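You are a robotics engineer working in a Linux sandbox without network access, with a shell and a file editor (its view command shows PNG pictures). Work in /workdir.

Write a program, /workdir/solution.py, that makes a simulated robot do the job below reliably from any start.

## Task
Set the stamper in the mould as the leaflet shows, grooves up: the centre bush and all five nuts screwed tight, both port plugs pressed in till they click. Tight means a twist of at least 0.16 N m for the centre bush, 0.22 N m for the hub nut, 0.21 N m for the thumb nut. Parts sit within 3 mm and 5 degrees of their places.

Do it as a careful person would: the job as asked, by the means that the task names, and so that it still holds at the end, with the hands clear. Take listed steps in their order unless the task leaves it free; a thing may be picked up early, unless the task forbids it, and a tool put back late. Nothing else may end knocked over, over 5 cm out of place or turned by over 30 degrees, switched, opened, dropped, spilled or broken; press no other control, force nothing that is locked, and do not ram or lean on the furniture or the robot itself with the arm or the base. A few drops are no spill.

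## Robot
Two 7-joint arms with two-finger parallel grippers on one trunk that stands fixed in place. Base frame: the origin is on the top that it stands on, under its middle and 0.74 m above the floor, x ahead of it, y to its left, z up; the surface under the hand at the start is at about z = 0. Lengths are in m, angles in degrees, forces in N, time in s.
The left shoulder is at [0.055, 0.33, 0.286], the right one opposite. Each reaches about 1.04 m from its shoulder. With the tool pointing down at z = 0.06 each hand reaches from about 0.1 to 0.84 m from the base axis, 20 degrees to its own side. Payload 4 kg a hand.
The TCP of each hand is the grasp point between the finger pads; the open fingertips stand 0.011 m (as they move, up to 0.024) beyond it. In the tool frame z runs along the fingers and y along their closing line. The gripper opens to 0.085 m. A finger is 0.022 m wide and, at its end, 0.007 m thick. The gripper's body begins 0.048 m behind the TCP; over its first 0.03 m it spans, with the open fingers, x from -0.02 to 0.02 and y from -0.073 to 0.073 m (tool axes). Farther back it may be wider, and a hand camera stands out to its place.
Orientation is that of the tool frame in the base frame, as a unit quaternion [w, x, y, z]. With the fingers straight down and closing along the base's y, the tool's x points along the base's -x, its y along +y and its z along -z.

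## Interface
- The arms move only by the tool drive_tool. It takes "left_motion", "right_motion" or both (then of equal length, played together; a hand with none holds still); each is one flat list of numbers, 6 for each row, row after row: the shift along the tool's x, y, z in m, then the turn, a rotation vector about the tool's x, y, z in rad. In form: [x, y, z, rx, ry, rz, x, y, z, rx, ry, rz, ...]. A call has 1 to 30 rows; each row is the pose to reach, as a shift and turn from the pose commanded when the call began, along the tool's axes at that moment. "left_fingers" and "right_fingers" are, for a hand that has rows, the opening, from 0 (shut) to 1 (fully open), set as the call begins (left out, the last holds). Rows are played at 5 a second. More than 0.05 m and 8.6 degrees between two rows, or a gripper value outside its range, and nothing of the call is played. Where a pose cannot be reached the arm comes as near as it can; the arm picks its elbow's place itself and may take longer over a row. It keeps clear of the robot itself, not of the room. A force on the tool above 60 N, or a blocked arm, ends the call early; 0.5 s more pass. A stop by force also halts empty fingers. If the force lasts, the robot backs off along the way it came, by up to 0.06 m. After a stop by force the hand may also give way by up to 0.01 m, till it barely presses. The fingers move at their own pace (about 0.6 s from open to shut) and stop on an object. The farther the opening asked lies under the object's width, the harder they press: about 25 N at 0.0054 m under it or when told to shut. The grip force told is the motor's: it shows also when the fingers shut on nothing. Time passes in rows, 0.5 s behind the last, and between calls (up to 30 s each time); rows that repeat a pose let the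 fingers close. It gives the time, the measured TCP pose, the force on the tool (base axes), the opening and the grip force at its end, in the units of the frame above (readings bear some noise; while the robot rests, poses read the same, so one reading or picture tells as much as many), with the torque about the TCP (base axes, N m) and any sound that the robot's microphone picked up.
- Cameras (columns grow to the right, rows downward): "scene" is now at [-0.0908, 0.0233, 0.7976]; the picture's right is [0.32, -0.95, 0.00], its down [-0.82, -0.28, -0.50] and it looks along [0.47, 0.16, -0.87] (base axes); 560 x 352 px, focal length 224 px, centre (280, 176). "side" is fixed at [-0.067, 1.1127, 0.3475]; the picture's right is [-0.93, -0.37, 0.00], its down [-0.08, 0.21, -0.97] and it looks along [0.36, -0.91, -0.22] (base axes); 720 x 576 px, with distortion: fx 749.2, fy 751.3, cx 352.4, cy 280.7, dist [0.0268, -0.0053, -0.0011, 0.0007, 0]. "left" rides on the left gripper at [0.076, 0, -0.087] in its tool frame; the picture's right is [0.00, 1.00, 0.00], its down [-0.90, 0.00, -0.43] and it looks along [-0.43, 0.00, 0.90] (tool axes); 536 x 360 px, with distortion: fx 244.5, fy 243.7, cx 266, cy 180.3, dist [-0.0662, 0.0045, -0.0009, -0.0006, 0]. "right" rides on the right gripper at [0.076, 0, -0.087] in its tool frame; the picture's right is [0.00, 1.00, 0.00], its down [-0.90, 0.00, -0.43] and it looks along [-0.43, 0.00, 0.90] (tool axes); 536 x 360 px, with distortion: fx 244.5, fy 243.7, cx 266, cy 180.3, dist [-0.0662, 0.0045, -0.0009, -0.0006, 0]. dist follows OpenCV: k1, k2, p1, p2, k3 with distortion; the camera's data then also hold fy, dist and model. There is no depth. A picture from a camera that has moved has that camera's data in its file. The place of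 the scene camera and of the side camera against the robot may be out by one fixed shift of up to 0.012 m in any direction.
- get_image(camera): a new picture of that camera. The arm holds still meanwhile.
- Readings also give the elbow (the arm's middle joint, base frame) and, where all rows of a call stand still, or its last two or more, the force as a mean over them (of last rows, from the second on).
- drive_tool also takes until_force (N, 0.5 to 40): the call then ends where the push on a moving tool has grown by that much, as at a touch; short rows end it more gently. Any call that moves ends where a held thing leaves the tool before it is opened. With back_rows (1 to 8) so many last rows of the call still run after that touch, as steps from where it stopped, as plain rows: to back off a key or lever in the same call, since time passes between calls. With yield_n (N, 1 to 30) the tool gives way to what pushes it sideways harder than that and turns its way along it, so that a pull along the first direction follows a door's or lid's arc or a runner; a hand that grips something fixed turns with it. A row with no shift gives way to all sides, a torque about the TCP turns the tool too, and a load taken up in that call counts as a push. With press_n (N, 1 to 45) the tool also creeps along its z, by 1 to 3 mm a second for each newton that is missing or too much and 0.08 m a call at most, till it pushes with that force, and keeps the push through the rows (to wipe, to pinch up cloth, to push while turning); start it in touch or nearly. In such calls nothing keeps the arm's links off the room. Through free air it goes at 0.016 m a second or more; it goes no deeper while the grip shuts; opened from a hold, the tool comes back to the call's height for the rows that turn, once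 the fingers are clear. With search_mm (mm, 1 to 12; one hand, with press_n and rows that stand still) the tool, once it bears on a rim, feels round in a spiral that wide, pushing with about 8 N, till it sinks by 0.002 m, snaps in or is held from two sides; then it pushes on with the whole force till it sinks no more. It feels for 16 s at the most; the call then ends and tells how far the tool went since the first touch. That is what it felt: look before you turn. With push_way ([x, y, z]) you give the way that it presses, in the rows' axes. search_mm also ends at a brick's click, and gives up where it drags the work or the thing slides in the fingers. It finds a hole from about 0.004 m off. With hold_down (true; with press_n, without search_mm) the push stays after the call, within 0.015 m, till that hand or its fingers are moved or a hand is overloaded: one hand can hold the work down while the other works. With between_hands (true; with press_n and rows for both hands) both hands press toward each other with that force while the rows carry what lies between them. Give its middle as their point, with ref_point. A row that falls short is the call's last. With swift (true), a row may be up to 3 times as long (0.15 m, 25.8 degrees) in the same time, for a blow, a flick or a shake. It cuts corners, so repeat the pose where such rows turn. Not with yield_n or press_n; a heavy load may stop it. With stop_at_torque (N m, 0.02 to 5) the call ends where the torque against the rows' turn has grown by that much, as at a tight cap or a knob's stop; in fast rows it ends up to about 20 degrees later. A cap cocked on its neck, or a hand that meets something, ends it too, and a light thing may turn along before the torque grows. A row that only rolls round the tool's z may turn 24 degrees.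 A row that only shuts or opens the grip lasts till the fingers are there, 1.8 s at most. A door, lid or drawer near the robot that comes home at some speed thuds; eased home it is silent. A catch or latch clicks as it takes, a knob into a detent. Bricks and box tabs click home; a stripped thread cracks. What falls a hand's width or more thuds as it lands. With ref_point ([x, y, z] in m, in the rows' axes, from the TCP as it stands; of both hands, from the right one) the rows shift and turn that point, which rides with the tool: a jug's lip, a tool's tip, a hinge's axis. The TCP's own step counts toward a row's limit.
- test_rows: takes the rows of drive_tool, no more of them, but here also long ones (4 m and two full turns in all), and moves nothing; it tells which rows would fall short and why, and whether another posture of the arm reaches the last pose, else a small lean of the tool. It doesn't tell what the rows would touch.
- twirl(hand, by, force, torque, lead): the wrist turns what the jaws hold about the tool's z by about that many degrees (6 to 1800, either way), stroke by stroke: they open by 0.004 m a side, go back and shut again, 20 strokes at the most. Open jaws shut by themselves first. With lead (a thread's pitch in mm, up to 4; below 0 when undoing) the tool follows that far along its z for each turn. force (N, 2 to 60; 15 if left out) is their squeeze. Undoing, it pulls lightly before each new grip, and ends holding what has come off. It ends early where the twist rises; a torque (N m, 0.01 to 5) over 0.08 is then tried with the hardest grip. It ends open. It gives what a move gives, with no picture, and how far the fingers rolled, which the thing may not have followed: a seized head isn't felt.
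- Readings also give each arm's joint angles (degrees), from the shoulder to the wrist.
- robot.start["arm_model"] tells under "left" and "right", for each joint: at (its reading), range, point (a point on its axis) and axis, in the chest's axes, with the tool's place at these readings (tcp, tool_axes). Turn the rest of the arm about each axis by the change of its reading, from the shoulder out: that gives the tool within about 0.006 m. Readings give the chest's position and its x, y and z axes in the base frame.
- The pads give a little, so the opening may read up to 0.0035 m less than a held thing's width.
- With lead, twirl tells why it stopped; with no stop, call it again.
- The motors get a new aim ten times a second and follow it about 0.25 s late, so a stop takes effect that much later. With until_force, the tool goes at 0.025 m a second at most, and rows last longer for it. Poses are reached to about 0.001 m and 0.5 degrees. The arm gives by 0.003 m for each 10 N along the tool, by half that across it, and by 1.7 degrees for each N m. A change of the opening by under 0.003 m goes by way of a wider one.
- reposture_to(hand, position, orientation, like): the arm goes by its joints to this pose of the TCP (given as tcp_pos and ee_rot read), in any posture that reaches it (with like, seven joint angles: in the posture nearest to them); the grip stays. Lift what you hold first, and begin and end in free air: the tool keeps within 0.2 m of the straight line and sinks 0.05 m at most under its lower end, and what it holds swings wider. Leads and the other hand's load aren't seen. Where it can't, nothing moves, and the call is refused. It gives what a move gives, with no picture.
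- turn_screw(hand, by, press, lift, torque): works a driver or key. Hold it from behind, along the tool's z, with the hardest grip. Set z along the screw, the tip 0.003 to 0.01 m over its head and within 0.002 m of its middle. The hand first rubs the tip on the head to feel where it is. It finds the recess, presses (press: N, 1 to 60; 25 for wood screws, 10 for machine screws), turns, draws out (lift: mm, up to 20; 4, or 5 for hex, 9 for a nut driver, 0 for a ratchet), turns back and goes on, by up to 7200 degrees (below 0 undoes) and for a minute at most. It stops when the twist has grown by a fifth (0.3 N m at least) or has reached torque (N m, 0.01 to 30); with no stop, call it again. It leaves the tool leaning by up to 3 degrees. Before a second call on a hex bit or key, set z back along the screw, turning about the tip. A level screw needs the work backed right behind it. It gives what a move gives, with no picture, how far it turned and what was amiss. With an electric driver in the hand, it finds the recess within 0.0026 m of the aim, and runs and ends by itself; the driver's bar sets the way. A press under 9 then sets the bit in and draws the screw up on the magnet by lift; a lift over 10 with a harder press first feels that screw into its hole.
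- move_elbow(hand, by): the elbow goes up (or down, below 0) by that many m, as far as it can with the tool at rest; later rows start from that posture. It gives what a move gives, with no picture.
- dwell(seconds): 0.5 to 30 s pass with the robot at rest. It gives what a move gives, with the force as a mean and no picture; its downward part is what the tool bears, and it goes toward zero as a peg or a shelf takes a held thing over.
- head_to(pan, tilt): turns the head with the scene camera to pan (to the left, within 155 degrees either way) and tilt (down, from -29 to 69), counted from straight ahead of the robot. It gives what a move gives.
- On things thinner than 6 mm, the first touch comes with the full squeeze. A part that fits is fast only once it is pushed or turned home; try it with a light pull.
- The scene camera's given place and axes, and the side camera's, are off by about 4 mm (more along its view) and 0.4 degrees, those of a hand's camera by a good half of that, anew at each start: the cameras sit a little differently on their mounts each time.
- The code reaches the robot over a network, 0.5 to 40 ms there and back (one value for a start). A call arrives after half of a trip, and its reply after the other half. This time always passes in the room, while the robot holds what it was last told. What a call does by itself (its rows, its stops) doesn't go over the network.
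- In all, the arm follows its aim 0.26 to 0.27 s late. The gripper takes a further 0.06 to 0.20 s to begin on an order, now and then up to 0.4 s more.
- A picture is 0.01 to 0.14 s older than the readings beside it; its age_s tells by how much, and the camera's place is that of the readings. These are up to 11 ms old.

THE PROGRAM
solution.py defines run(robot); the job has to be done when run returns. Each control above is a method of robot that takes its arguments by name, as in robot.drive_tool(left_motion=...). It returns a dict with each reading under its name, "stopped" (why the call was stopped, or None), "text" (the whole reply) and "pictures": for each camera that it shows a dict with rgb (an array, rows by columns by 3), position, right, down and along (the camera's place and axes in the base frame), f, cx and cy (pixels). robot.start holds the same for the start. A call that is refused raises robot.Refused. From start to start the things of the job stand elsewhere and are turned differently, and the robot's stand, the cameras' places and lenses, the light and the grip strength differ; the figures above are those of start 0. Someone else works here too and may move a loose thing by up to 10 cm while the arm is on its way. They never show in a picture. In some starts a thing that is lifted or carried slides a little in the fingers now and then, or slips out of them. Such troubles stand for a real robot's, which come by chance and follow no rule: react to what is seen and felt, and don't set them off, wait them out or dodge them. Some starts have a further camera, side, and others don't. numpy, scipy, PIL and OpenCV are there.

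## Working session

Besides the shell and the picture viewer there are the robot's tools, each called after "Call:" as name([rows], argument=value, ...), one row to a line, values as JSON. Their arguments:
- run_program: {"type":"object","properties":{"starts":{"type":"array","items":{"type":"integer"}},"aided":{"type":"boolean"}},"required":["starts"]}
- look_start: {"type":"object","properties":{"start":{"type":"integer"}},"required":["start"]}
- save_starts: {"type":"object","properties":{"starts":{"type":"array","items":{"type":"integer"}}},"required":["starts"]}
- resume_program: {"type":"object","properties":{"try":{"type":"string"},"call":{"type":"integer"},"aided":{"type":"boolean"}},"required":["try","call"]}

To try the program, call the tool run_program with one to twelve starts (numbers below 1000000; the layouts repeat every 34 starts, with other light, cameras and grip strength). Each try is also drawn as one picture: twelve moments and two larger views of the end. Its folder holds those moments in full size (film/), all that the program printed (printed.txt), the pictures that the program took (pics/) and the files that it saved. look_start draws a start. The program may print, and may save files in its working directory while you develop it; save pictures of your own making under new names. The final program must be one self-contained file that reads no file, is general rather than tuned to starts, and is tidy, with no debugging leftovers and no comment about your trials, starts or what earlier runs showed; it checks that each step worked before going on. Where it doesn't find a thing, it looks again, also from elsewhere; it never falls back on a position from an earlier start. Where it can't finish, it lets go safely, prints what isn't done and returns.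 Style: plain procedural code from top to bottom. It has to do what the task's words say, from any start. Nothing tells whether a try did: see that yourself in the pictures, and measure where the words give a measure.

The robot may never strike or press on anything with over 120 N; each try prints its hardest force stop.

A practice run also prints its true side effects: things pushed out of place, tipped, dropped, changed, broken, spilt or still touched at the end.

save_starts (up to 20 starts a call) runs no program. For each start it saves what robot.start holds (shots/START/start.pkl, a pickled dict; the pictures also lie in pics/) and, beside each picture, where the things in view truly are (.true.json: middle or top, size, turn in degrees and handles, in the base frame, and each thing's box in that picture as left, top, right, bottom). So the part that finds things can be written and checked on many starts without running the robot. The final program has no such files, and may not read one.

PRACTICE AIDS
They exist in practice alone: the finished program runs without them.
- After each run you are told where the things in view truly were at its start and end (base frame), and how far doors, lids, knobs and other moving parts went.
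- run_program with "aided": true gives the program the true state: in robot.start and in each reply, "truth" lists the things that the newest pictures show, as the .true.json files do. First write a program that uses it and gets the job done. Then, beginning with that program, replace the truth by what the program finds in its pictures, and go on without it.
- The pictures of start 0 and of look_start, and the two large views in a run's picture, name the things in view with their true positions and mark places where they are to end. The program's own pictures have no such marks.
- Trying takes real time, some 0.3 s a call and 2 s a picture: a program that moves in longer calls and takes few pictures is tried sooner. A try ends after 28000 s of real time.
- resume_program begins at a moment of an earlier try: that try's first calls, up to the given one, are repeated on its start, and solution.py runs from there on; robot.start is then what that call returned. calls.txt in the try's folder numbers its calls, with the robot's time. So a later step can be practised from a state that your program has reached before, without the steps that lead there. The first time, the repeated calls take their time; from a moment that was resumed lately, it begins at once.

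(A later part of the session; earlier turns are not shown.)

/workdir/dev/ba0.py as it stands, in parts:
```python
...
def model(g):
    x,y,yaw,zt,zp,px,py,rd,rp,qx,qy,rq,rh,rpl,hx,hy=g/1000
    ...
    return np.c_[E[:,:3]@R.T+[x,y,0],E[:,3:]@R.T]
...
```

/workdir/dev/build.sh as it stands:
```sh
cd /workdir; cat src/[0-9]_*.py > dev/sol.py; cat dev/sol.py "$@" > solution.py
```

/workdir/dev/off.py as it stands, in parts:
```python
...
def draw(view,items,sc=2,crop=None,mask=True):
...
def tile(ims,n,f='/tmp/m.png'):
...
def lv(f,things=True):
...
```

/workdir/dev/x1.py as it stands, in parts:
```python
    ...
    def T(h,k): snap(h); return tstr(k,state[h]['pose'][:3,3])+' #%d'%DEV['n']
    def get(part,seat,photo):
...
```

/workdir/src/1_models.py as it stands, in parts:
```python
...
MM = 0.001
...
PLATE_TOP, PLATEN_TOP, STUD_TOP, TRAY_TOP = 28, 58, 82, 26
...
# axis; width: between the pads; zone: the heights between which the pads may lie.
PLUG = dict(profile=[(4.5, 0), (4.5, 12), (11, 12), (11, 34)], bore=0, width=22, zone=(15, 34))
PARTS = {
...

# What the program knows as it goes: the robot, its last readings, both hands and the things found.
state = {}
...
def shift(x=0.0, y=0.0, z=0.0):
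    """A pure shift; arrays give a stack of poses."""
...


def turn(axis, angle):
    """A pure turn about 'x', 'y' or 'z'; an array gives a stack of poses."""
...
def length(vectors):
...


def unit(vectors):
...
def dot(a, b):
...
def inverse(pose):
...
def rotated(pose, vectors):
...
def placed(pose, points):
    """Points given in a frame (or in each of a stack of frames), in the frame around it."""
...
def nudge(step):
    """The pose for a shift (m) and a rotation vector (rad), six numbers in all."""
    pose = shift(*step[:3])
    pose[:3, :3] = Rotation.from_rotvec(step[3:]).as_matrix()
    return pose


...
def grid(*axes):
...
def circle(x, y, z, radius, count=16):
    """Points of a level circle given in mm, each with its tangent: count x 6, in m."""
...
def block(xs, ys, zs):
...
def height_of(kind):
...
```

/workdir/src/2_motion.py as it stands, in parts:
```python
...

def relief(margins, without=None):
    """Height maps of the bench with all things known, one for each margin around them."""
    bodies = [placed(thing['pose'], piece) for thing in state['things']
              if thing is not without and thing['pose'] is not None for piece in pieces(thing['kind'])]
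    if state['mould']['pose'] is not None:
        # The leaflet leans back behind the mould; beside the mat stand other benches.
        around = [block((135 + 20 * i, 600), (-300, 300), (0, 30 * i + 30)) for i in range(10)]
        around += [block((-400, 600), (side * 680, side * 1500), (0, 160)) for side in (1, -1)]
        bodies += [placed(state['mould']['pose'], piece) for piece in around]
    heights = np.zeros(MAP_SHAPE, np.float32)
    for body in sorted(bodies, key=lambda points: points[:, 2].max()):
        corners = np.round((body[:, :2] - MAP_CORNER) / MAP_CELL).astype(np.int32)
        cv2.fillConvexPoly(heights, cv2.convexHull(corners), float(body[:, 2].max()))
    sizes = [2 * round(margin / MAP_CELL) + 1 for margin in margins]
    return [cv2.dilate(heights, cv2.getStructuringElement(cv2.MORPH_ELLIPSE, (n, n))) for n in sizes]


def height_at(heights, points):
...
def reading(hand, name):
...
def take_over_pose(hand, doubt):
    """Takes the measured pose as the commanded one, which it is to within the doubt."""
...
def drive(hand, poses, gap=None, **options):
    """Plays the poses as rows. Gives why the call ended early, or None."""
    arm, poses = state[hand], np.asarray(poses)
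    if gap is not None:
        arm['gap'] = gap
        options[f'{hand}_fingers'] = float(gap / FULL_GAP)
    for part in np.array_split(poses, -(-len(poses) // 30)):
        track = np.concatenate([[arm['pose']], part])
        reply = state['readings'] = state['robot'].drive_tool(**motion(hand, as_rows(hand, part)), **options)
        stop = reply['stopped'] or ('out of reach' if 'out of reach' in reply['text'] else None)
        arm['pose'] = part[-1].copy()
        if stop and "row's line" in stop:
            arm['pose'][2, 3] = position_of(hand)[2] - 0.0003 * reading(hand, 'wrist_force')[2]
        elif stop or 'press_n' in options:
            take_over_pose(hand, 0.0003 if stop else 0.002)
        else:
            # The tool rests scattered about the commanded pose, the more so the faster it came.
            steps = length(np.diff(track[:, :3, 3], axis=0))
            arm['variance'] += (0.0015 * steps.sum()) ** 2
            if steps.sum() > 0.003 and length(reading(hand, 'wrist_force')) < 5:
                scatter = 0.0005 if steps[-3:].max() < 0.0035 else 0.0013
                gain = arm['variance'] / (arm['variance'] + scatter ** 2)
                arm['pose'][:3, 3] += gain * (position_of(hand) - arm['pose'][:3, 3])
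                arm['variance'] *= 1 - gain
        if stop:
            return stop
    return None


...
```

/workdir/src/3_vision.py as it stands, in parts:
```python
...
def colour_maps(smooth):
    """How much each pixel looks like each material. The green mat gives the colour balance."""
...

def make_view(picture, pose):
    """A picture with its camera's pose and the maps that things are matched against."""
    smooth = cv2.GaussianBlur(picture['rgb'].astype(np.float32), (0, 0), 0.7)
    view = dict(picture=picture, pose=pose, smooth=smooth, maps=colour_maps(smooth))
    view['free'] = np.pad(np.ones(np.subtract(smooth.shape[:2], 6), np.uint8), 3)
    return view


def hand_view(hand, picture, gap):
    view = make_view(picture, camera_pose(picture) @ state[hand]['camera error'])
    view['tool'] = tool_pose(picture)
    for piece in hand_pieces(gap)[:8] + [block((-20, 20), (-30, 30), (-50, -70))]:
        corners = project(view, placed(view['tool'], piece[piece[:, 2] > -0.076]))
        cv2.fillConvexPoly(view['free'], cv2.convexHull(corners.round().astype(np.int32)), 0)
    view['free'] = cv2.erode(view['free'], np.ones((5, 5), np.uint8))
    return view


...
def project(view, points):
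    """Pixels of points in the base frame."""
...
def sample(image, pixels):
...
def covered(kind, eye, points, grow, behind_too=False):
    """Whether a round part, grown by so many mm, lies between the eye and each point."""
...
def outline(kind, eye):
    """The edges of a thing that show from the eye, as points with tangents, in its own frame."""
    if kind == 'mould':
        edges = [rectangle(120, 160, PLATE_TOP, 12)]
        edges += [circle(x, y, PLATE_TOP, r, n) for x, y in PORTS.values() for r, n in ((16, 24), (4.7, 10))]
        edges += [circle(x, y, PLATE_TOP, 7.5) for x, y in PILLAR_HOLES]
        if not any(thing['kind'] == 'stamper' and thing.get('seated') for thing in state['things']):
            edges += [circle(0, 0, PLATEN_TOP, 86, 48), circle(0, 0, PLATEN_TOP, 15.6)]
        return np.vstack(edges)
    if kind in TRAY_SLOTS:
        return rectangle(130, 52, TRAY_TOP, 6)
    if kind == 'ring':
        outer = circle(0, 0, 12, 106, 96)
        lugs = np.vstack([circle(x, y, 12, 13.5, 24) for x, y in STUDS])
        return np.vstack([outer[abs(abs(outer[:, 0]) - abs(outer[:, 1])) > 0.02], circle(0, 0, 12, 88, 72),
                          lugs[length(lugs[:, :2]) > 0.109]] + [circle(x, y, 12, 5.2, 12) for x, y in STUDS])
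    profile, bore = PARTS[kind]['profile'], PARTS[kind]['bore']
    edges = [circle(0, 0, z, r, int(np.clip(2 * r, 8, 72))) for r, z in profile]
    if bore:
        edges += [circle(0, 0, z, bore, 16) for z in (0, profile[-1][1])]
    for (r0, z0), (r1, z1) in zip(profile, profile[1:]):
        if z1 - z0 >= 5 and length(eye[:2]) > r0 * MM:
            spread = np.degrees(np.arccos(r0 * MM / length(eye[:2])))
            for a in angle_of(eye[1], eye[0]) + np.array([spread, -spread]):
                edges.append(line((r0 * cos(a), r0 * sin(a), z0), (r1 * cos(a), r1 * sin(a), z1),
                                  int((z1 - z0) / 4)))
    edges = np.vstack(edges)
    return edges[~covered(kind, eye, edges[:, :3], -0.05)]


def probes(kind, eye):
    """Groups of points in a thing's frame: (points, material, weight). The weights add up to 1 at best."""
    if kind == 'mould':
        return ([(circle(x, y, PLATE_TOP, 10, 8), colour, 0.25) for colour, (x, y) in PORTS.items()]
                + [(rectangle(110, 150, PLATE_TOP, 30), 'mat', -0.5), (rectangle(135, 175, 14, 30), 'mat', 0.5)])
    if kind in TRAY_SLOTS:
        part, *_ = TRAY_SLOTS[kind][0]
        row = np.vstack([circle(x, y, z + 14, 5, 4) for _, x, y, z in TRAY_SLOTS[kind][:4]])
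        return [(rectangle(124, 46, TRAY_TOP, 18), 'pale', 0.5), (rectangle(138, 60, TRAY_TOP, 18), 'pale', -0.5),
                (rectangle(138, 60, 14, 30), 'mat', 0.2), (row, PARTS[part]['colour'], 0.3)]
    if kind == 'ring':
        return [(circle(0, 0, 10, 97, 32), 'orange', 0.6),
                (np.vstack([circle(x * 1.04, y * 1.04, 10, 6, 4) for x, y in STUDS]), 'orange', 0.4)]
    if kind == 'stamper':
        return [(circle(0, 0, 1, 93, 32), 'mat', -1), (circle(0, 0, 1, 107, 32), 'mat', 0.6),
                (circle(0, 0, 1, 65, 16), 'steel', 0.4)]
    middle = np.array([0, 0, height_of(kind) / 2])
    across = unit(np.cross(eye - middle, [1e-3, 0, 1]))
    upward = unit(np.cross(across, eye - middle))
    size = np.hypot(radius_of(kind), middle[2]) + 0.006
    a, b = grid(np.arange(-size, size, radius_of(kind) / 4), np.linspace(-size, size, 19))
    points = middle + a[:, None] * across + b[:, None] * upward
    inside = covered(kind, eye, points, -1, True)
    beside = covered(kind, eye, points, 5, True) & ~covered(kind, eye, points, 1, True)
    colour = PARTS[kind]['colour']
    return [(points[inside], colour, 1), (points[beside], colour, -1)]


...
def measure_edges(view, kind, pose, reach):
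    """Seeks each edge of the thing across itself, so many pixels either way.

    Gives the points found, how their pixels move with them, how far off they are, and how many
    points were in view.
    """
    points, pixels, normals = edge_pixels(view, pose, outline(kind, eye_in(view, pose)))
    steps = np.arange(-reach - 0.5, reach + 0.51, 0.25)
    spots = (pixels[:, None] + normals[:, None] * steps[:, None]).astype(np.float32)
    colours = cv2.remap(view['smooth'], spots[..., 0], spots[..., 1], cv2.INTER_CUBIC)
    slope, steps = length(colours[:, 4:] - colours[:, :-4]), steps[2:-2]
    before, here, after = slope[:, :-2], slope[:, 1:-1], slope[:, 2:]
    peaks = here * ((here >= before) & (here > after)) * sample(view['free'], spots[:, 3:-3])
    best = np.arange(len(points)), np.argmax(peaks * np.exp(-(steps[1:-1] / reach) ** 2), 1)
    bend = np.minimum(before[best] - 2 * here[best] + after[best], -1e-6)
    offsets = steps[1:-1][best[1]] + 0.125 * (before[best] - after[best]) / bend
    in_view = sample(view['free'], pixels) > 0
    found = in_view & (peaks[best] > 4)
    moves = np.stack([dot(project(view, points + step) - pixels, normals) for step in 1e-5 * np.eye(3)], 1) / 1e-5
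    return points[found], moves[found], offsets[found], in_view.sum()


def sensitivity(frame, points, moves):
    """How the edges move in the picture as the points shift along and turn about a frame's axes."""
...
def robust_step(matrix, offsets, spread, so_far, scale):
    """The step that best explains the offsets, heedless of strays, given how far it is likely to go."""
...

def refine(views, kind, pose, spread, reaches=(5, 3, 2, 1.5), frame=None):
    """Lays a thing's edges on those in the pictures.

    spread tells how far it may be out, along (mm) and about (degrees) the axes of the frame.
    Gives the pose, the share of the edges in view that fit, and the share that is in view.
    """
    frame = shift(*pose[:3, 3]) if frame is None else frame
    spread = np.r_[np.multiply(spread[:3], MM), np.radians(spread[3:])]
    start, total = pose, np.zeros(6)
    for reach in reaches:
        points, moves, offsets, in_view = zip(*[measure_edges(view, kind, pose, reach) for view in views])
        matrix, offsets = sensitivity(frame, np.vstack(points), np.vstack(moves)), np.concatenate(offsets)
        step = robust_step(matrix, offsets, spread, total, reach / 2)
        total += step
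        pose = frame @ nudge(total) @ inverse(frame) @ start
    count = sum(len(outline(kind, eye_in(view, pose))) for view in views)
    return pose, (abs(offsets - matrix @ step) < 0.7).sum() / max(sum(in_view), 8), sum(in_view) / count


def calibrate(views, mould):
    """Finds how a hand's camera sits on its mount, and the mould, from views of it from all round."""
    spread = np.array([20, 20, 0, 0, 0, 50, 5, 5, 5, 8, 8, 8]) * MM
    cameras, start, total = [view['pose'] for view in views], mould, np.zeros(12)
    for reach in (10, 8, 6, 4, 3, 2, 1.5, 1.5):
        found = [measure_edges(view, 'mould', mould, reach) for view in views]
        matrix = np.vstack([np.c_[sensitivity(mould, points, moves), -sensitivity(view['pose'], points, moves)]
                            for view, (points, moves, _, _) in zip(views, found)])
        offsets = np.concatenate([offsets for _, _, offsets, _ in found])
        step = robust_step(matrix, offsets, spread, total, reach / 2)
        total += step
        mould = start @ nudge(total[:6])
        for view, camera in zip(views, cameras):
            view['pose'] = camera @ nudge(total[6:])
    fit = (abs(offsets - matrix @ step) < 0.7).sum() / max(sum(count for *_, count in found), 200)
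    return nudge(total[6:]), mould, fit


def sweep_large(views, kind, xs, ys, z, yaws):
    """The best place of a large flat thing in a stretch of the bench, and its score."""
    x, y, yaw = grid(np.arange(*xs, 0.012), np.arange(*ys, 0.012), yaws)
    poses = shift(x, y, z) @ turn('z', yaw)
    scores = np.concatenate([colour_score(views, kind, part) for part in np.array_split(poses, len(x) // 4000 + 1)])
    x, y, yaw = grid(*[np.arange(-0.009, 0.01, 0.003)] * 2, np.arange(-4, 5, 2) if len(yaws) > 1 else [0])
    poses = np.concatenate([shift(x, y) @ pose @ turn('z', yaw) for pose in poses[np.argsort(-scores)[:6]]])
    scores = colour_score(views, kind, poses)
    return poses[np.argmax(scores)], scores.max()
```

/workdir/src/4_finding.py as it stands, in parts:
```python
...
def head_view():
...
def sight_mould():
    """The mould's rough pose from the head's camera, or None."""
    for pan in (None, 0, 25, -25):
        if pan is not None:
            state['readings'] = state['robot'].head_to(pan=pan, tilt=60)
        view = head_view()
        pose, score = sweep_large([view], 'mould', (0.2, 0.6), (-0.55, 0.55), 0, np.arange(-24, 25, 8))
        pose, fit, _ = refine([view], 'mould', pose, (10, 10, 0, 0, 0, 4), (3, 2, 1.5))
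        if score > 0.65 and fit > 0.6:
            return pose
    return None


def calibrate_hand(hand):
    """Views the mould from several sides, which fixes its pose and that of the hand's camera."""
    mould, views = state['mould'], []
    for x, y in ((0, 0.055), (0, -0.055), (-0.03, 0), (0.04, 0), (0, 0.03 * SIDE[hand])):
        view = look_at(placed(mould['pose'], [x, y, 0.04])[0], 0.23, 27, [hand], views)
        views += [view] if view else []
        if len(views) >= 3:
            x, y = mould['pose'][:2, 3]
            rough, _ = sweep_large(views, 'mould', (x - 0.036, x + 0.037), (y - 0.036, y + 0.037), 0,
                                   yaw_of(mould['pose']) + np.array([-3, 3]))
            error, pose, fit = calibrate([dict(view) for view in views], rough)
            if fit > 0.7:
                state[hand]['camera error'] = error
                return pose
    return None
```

View /tmp/m.png

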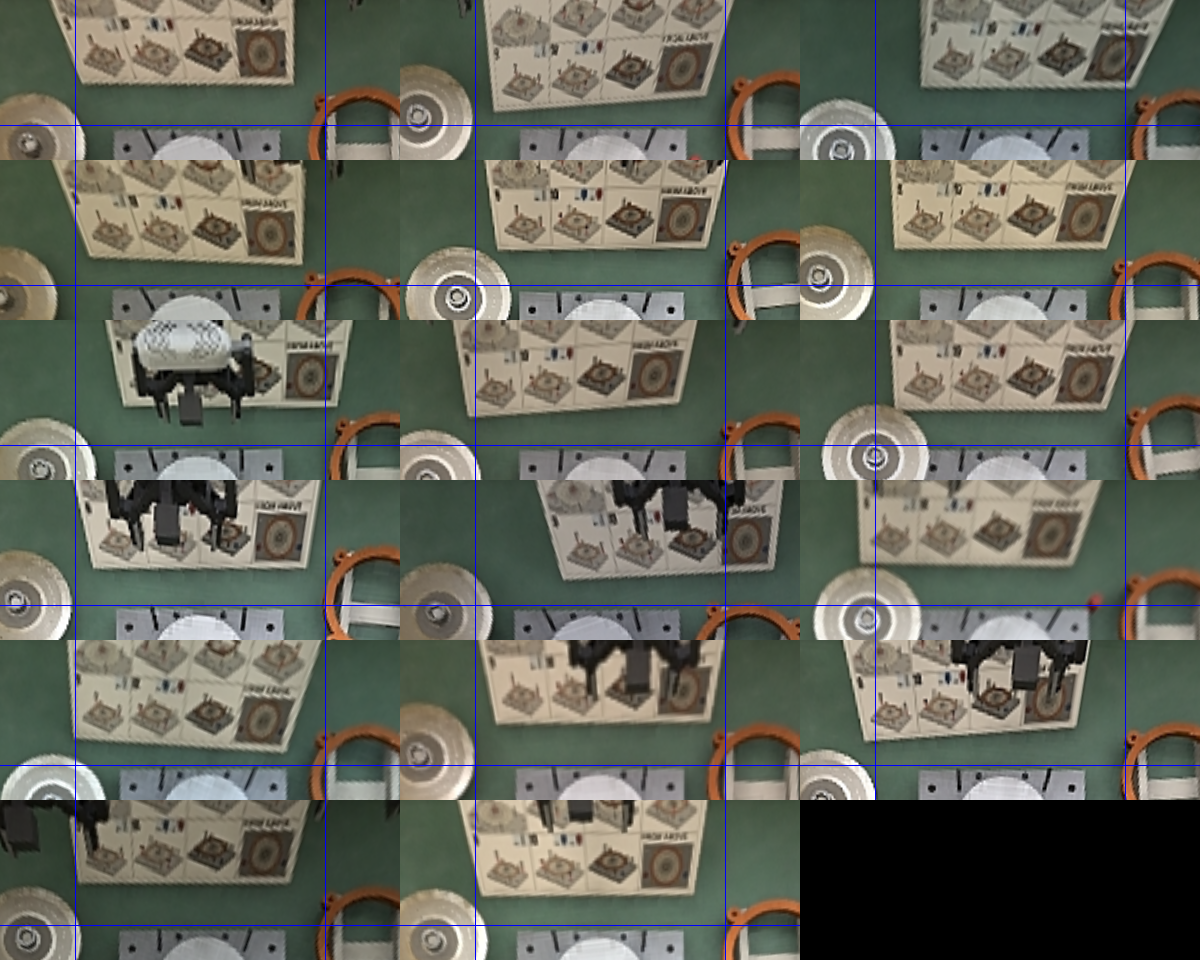

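```bash
cd /workdir; python3 - <<'E'
import re
f='src/1_models.py'; s=open(f).read()
a=s.index("PLUG = dict("); b=s.index("# What the program knows")
s=s[:a]+'''PLUG = dict(profile=[(4.3, 0), (4.3, 14), (11, 14), (11, 34)], bore=0, width=22, zone=(17, 34))
PARTS = {
    'bush': dict(profile=[(14.8, 0), (14.8, 30), (10.8, 30), (10.8, 54)], bore=4, width=21.5,
                 zone=(33, 54), colour='brass'),
    'stamper': dict(profile=[(100, 0), (100, 1), (18, 1), (18, 13)], bore=12, width=36,
                    zone=(3.5, 13), colour='steel'),
    'hub nut': dict(profile=[(20, 0), (20, 14)], bore=12, width=40, zone=(3, 14), colour='black'),
    'pin': dict(profile=[(3.5, 0), (3.5, 76)], bore=0, width=7, zone=(50, 76), colour='steel'),
    'sleeve': dict(profile=[(9, 0), (9, 31)], bore=5, width=18, zone=(12, 31), colour='black'),
    'ring': dict(profile=[(106, 0), (106, 12)], bore=88, width=18, zone=(3, 12), colour='orange'),
    'thumb nut': dict(profile=[(8.5, 0), (8.5, 5), (14, 5), (14, 16)], bore=4.5, width=27.5,
                      zone=(3, 16), colour='brass'),
    'pillar': dict(profile=[(6.5, 0), (6.5, 18), (11, 18), (11, 87), (8, 90)], bore=0, width=22,
                   zone=(45, 86), colour='steel'),
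    'red plug': dict(PLUG, colour='red'),
    'blue plug': dict(PLUG, colour='blue')}

'''+s[b:]
s=s.replace('''    pose = shift(*step[:3])
    pose[:3, :3] = Rotation.from_rotvec(step[3:]).as_matrix()''','''    pose = shift(*step.T[:3])
    pose[..., :3, :3] = Rotation.from_rotvec(step[..., 3:]).as_matrix()''')
open(f,'w').write(s)

f='src/2_motion.py'; s=open(f).read()
s=s.replace('''def relief(margins, without=None):
    """Height maps of the bench with all things known, one for each margin around them."""''','''def relief(margins, without=None, keep_out=True):
    """Height maps of the bench with all things known, one for each margin around them."""''')
s=s.replace("    if state['mould']['pose'] is not None:\n        # The leaflet","    if keep_out and state['mould']['pose'] is not None:\n        # The leaflet")
s=s.replace("block((135 + 20 * i, 600), (-300, 300), (0, 30 * i + 30))","block((170 + 12 * i, 600), (-360, 280), (0, 30 * i + 30))")
s=s.replace('''            take_over_pose(hand, 0.0003 if stop else 0.002)
''','''            take_over_pose(hand, 0.0003 if stop else 0.002)
            arm['pose'][2, 3] -= 0 if stop else 0.00035 * reading(hand, 'wrist_force')[2]
''')
open(f,'w').write(s)

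f='src/3_vision.py'; s=open(f).read()
a=s.index("def make_view"); b=s.index("def hand_view")
s=s[:a]+'''def edge_map(smooth):
    """At each pixel a complex number: how clear an edge is there (0 to 1), at twice its normal's angle."""
    level = np.sqrt(smooth + 6)
    slopes = cv2.Scharr(level, -1, 1, 0, scale=1 / 32) + 1j * cv2.Scharr(level, -1, 0, 1, scale=1 / 32)
    strength = (abs(slopes) ** 2).sum(-1)
    floor = 3 * np.median(strength) + 0.5 * cv2.GaussianBlur(strength, (0, 0), 3) + 0.005
    return (slopes ** 2).sum(-1) / (strength + floor)


def make_view(picture, pose):
    """A picture with its camera's pose and the maps that things are matched against."""
    smooth = cv2.GaussianBlur(picture['rgb'].astype(np.float32), (0, 0), 0.7)
    view = dict(picture=picture, pose=pose, smooth=smooth, maps=colour_maps(smooth), edges=edge_map(smooth))
    view['free'] = np.pad(np.ones(np.subtract(smooth.shape[:2], 6), np.uint8), 3)
    return view


'''+s[b:]
s=s.replace('''        if not any(thing['kind'] == 'stamper' and thing.get('seated') for thing in state['things']):
            edges += [circle(0, 0, PLATEN_TOP, 86, 48), circle(0, 0, PLATEN_TOP, 15.6)]
        return np.vstack(edges)''','''        if not any(thing['kind'] == 'stamper' and thing.get('done') for thing in state['things']):
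            edges += [circle(0, 0, PLATEN_TOP, 86, 48), circle(0, 0, PLATEN_TOP, 15.6)]
        return np.vstack(edges)''')
a=s.index("    middle = np.array([0, 0, height_of(kind) / 2])")
s=s[:a]+'''    profile, colour = PARTS[kind]['profile'], PARTS[kind]['colour']
    inside = np.vstack([circle(0, 0, z, 0.75 * r0, 6) for (r0, z0), (_, z1) in zip(profile, profile[1:])
                        for z in np.arange(z0 + 2, z1 - 1, max(4, (z1 - z0) / 6))])
    middle = np.array([0, 0, height_of(kind) / 2])
    across = unit(np.cross(eye - middle, [1e-3, 0, 1]))
    upward = unit(np.cross(across, eye - middle))
    a, b = grid(*[np.arange(-0.06, 0.06, 0.004)] * 2)
    points = middle + a[:, None] * across + b[:, None] * upward
    beside = points[covered(kind, eye, points, 5, True) & ~covered(kind, eye, points, 1.5, True)]
    return [(inside, colour, 1), (beside, colour, -1)]


# ---------------------------------------------------------------------------------------------
# Matching things to pictures
# ---------------------------------------------------------------------------------------------

def model_of(thing):
    """A thing as it is matched: its kind, and the relief of all else, which may hide some of it."""
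    return thing['kind'], relief([0], without=thing, keep_out=False)[0]


def eye_in(view, pose):
    return placed(inverse(pose), view['pose'][:3, 3])[0]


def unhidden(view, heights, pose, points):
    """Those of a thing's points that the relief does not hide from the view."""
    starts = placed(pose, points[:, :3])
    rays = starts[:, None] + unit(view['pose'][:3, 3] - starts)[:, None] * np.arange(0.003, 0.12, 0.004)[:, None]
    return points[(rays[..., 2] + 0.001 > height_at(heights, rays)).all(1)]


def edges_shown(view, model, pose):
    return unhidden(view, model[1], pose, outline(model[0], eye_in(view, pose)))


def edge_pixels(view, pose, edges):
    """Where the edges lie in the base frame and in the picture, and their normals in the picture."""
    points = placed(pose, edges[:, :3])
    pixels = project(view, points)
    tangents = unit(project(view, points + 1e-4 * rotated(pose, edges[:, 3:])) - pixels)
    return points, pixels, tangents[..., ::-1] * [1, -1]


def colour_score(views, model, poses, typical):
    """For each of a stack of poses near the typical one, how well the colours fit the thing there."""
    score = 0
    for same in zip(*[probes(model[0], eye_in(view, typical)) for view in views]):
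        total = count = 0
        for view, (points, colour, weight) in zip(views, same):
            shown = unhidden(view, model[1], typical, points) if weight == 1 else points
            pixels = project(view, placed(poses, shown[:, :3]))
            free = sample(view['free'], pixels)
            total += weight * (sample(view['maps'][colour], pixels) * free).sum(-1) / max(len(shown), 6)
            count += free.sum(-1) / max(len(shown), 6)
        score += total / np.maximum(count, 0.6)
    return score


def edge_score(views, model, poses, typical):
    """For each of a stack of poses near the typical one, how well the edges fit the thing there."""
    total = count = 0
    for view in views:
        _, pixels, normals = edge_pixels(view, poses, edges_shown(view, model, typical))
        free = sample(view['free'], pixels)
        total += ((sample(view['edges'], pixels) * (normals @ [1, -1j]) ** 2).real * free).sum(-1)
        count += free.sum(-1)
    return total / (count + 6)


def likeness(views, model, poses, typical):
    return 0.7 * edge_score(views, model, poses, typical) + 0.3 * colour_score(views, model, poses, typical)


def measure_edges(view, model, pose, reach):
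    """Seeks each edge of the thing across itself, so many pixels either way.

    Gives the points found, how their pixels move with them, how far off they are, and how many
    points were in view.
    """
    points, pixels, normals = edge_pixels(view, pose, edges_shown(view, model, pose))
    if not len(points):
        return points, points, np.zeros(0), 0
'''+s[s.index("    steps = np.arange(-reach - 0.5"):s.index("def refine(")]+'''def match(views, model, pose, spread, frame=None):
    """Lays a thing on what the pictures show near a pose: by trial first, then edge on edge.

    spread tells how far it may be out, along (mm) and about (degrees) the axes of the frame.
    Gives the pose and how good the match is, from 0 to 1.
    """
    if frame is None:
        frame = shift(*placed(pose, [0, 0, height_of(model[0]) / 2 if model[0] in PARTS else 0])[0])
    spread, start = np.r_[np.multiply(spread[:3], MM), np.radians(spread[3:])], inverse(frame) @ pose
    best = np.zeros((1, 6))
    for width, steps in zip((1, 0.5, 0.25, 0.12), np.random.default_rng(0).standard_normal((4, 400, 6))):
        steps = np.vstack([best, np.resize(best, steps.shape) + width * steps])
        poses = frame @ nudge(steps * spread) @ start
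        scores = likeness(views, model, poses, poses[0]) - 0.006 * dot(steps, steps * (spread > 0))
        best = steps[np.argsort(-scores)[:10]]
    total = best[0] * spread
    for reach in (3, 2, 1.5, 1.5):
        pose = frame @ nudge(total) @ start
        points, moves, offsets, in_view = zip(*[measure_edges(view, model, pose, reach) for view in views])
        matrix, offsets = sensitivity(frame, np.vstack(points), np.vstack(moves)), np.concatenate(offsets)
        step = robust_step(matrix, offsets, spread, total, reach / 2)
        total += step
    pose = frame @ nudge(total) @ start
    fit = (abs(offsets - matrix @ step) < 0.7).sum() / (sum(in_view) + 6)
    state['dbg'] = (fit, edge_score(views, model, pose, pose), colour_score(views, model, pose, pose), sum(in_view))
    return pose, 0.3 * fit + likeness(views, model, pose, pose)


'''+s[s.index("def calibrate("):s.index("def sweep_large")].replace("measure_edges(view, 'mould', mould, reach)","measure_edges(view, model, mould, reach)").replace("def calibrate(views, mould):","def calibrate(views, model, mould):")+'''def sweep_large(views, model, xs, ys, z, yaws):
    """The best place of a large flat thing in a stretch of the bench, and its score."""
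    x, y, yaw = grid(np.arange(*xs, 0.012), np.arange(*ys, 0.012), yaws)
    poses = shift(x, y, z) @ turn('z', yaw)
    scores = np.concatenate([colour_score(views, model, part, part[0])
                             for part in np.array_split(poses, len(x) // 4000 + 1)])
    x, y, yaw = grid(*[np.arange(-0.009, 0.01, 0.003)] * 2, np.arange(-4, 5, 2) if len(yaws) > 1 else [0])
    poses = np.concatenate([shift(x, y) @ pose @ turn('z', yaw) for pose in poses[np.argsort(-scores)[:6]]])
    scores = colour_score(views, model, poses, poses[0])
    return poses[np.argmax(scores)], scores.max()
'''
open(f,'w').write(s)

f='src/4_finding.py'; s=open(f).read()
s=s.replace('''        view = head_view()
        pose, score = sweep_large([view], 'mould',''','''        view, model = head_view(), model_of(state['mould'])
        pose, score = sweep_large([view], model,''').replace("pose, fit, _ = refine([view], 'mould', pose, (10, 10, 0, 0, 0, 4), (3, 2, 1.5))","pose, fit = match([view], model, pose, (6, 6, 0, 0, 0, 2))")
s=s.replace("mould, views = state['mould'], []","mould, model, views = state['mould'], model_of(state['mould']), []").replace("sweep_large(views, 'mould',","sweep_large(views, model,").replace("for view in views], rough)","for view in views], model, rough)")
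open(f,'w').write(s)
E
sh dev/build.sh; ls runs/014_start3/*.pkl | tr '\n' ' '; cat > dev/t3.py <<'E'
# hover / in-hand / seated matches against truth
from off import *
NAMES={'bush':'centre bush','stamper':'nickel stamper','hub nut':'hub nut','pin':'centre pin','sleeve':'spacer sleeve','ring':'clamp ring','thumb nut':'thumb nut','pillar':'guide pillar','red plug':'red port plug'}
ims=[]; rng=np.random.default_rng(1)
for f in sorted(glob.glob(sys.argv[1])):
    v=lv(f); d=v['d']; k=d['tag']
    if k not in NAMES or d['by'][-1]!='T' or (len(sys.argv)>2 and k not in sys.argv[2:]): continue
    t=min([t for t in d['truth'] if t['name']==NAMES[k]],key=lambda t:length(t['centre']-v['tool'][:3,3])); c=np.array(t['centre'])
    if t['tilt']>3: continue
    P=shift(*c)@turn('z',t['yaw'])@shift(z=-height_of(k)/2)
    th=min([x for x in state['things'] if x['kind']==k],key=lambda x:length(x['pose'][:3,3]-c)); state['things']=[x for x in state['things'] if not(x['kind']==k and 'in hand' in x)]
    t0=time.time(); m=model_of(th); P0=shift(*rng.normal(0,.003,2))@P
    Q,sc=match([v],m,P0,(5,5,0,0,0,3*(k=='ring')))
    print(f[9:-4],k,'gap%.0f'%(d['gap']*1000),(Q[:3,3]-P[:3,3])[:2]*1000,'%.2f'%sc,np.array(state['dbg']),'%.1fs'%(time.time()-t0))
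    ims.append(draw(v,[(k,Q)],sc=2,crop=(project(v,c),60)) if k not in('ring','stamper') else draw(v,[(k,Q)],sc=1))
tile(ims,7 if max(i.shape[1] for i in ims)<300 else 3)
E
python3 dev/t3.py 'runs/016*/v*.pkl' bush pin sleeve 'thumb nut' 'hub nut' pillar 'red plug'
```

```text
runs/014_start3/backl.pkl runs/014_start3/backr.pkl runs/014_start3/guide pi0.pkl runs/014_start3/guide pi1.pkl runs/014_start3/guide pi2.pkl runs/014_start3/guide pi3.pkl runs/014_start3/left0.pkl runs/014_start3/left1.pkl runs/014_start3/left2.pkl runs/014_start3/nickel s0.pkl runs/014_start3/nickel s1.pkl runs/014_start3/nickel s2.pkl runs/014_start3/nickel s3.pkl runs/014_start3/right0.pkl runs/014_start3/right1.pkl runs/014_start3/right2.pkl runs/014_start3/scene.pkl runs/014_start3/scene1.pkl runs/014_start3/sleft0.pkl runs/014_start3/sleft1.pkl runs/014_start3/sleft2.pkl runs/014_start3/sright0.pkl runs/014_start3/sright1.pkl runs/014_start3/sright2.pkl runs/014_start3/x.pkl start0/v0035 bush gap32 [-0.04  0.33] 0.86 [  0.59   0.56   0.97 105.  ] 0.1s
start0/v0038 bush gap21 [-0.59 -0.66] 0.80 [ 0.49  0.53  0.94 55.  ] 0.1s
start0/v0040 bush gap21 [-0.13  0.16] 0.82 [ 0.5   0.56  0.93 52.  ] 0.1s
start0/v0052 bush gap21 [-0.33  1.14] 0.68 [ 0.37  0.41  0.95 53.  ] 0.1s
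start0/v0054 bush gap21 [0.96 0.67] 0.76 [ 0.43  0.47  1.   43.  ] 0.0s
start0/v0056 bush gap33 [1.31 1.01] 0.77 [ 0.47  0.47  1.   82.  ] 0.0s
start0/v0058 bush gap33 [ 0.88 -0.82] 0.73 [ 0.41  0.44  0.98 82.  ] 0.0s
start0/v0064 pin gap18 [0.45 0.93] 0.38 [ 0.62  0.28  0.   36.  ] 0.0s
start0/v0067 pin gap7 [1.47 1.14] 0.41 [0.6  0.1  0.54 9.  ] 0.0s
start0/v0069 pin gap7 [-0.77 -0.02] 0.60 [ 0.67  0.41  0.39 21.  ] 0.0s
start0/v0075 pin gap7 [ 2.71 -2.09] 0.54 [ 0.54  0.29  0.59 33.  ] 0.0s
start0/v0081 pin gap7 [0.39 0.82] 0.71 [ 0.74  0.44  0.61 21.  ] 0.0s
start0/v0083 pin gap7 [-1.27 -4.25] 0.38 [ 0.42  0.29  0.17 13.  ] 0.0s
start0/v0085 pin gap18 [ 1.2 -3.5] 0.39 [ 0.38  0.2   0.45 18.  ] 0.0s
start0/v0087 pin gap18 [0.25 1.44] 0.29 [ 0.58  0.25 -0.21 18.  ] 0.0s
start1/v0034 red plug gap34 [ 0.14 -0.72] 0.98 [ 0.67  0.69  1.   43.  ] 0.0s
start1/v0037 red plug gap21 [-0.36 -0.4 ] 0.71 [ 0.37  0.43  1.   21.  ] 0.0s
start1/v0039 red plug gap21 [-0.43 -0.73] 0.75 [ 0.43  0.45  1.   22.  ] 0.0s
start1/v0045 red plug gap21 [0.53 0.  ] 0.71 [ 0.43  0.4   1.   22.  ] 0.0s
start1/v0052 red plug gap21 [0.47 0.16] 0.59 [ 0.39  0.42  0.59 22.  ] 0.0s
start1/v0054 red plug gap21 [ 0.67 -0.35] 0.59 [ 0.35  0.41  0.66 20.  ] 0.0s
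start1/v0056 red plug gap33 [ 0.4 -0.3] 0.73 [ 0.61  0.57  0.49 43.  ] 0.0s
start1/v0058 red plug gap33 [ 0.25 -0.17] 0.80 [ 0.71  0.54  0.71 43.  ] 0.0s
start1/v0064 pillar gap33 [ 0.2  -0.32] 0.66 [ 0.71  0.64  0.   83.  ] 0.0s
start1/v0067 pillar gap21 [ 0.86 -0.17] 0.59 [ 0.68  0.45  0.25 38.  ] 0.0s
start1/v0069 pillar gap21 [ 1.17 -0.41] 0.47 [ 0.47  0.41  0.15 45.  ] 0.1s
start1/v0075 pillar gap21 [1.2 0.4] 0.58 [ 0.52  0.41  0.44 44.  ] 0.1s
start1/v0081 pillar gap21 [0.65 0.03] 0.34 [ 0.6   0.26 -0.06 44.  ] 0.1s
start1/v0083 pillar gap21 [ 0.38 -0.07] 0.46 [ 0.54  0.43 -0.01 40.  ] 0.1s
start1/v0085 pillar gap33 [ 0.25 -0.43] 0.59 [ 0.71  0.54  0.02 80.  ] 0.1s
start1/v0087 pillar gap33 [ 0.09 -0.39] 0.65 [ 0.74  0.62 -0.01 82.  ] 0.0s
start15/v0035 hub nut gap51 [-1.1   0.29] 1.01 [ 0.81  0.67  0.98 80.  ] 0.0s
start15/v0038 hub nut gap40 [-1.05  0.31] 0.96 [ 0.78  0.63  0.97 58.  ] 0.0s
start15/v0040 hub nut gap40 [-0.78  0.67] 0.94 [ 0.75  0.61  0.96 58.  ] 0.0s
start15/v0046 hub nut gap40 [0.19 1.25] 0.88 [ 0.68  0.55  0.98 59.  ] 0.0s
start15/v0050 hub nut gap40 [-0.9  0.3] 0.98 [ 0.77  0.64  1.   58.  ] 0.0s
start15/v0056 hub nut gap40 [-0.99  0.74] 0.94 [ 0.82  0.62  0.87 59.  ] 0.0s
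start15/v0058 hub nut gap40 [-0.45  0.9 ] 0.79 [ 0.68  0.63  0.49 59.  ] 0.0s
start15/v0060 hub nut gap51 [-0.45  0.81] 0.89 [ 0.79  0.66  0.65 80.  ] 0.0s
start15/v0062 hub nut gap51 [-0.03  0.93] 1.01 [ 0.84  0.72  0.83 80.  ] 0.0s
start2/v0034 sleeve gap29 [0.59 0.31] 0.99 [ 0.76  0.67  0.99 57.  ] 0.0s
start2/v0037 sleeve gap18 [0.85 0.92] 0.93 [ 0.76  0.64  0.86 32.  ] 0.0s
start2/v0039 sleeve gap18 [0.37 0.62] 0.96 [ 0.79  0.67  0.85 32.  ] 0.0s
start2/v0047 sleeve gap18 [0.18 1.35] 0.82 [ 0.63  0.48  1.   32.  ] 0.0s
start2/v0051 sleeve gap18 [-0.95  0.91] 0.99 [ 0.79  0.64  1.   32.  ] 0.0s
start2/v0057 sleeve gap18 [-1.4   1.55] 0.95 [ 0.79  0.64  0.89 32.  ] 0.0s
start2/v0059 sleeve gap17 [-1.22  1.73] 0.71 [ 0.62  0.52  0.52 20.  ] 0.0s
start2/v0061 sleeve gap29 [-0.29  1.75] 0.77 [ 0.63  0.59  0.55 46.  ] 0.0s
start2/v0063 sleeve gap29 [-0.14  1.93] 0.92 [ 0.84  0.62  0.78 45.  ] 0.0s
start2/v0069 thumb nut gap39 [-0.74  1.14] 0.98 [ 0.76  0.65  1.   61.  ] 0.0s
start2/v0072 thumb nut gap26 [-0.48  1.05] 0.80 [ 0.59  0.46  1.   40.  ] 0.0s
start2/v0074 thumb nut gap26 [-0.85  1.08] 0.75 [ 0.52  0.42  1.   40.  ] 0.0s
start2/v0086 thumb nut gap26 [-0.79  0.34] 0.89 [ 0.7   0.54  1.   41.  ] 0.0s
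start2/v0088 thumb nut gap26 [-0.65  0.68] 0.96 [ 0.78  0.61  1.   40.  ] 0.0s
start2/v0090 thumb nut gap39 [-0.46  0.58] 0.96 [ 0.75  0.62  1.   61.  ] 0.0s
start2/v0092 thumb nut gap39 [-0.42  0.73] 1.04 [ 0.88  0.68  0.99 61.  ] 0.0s
```

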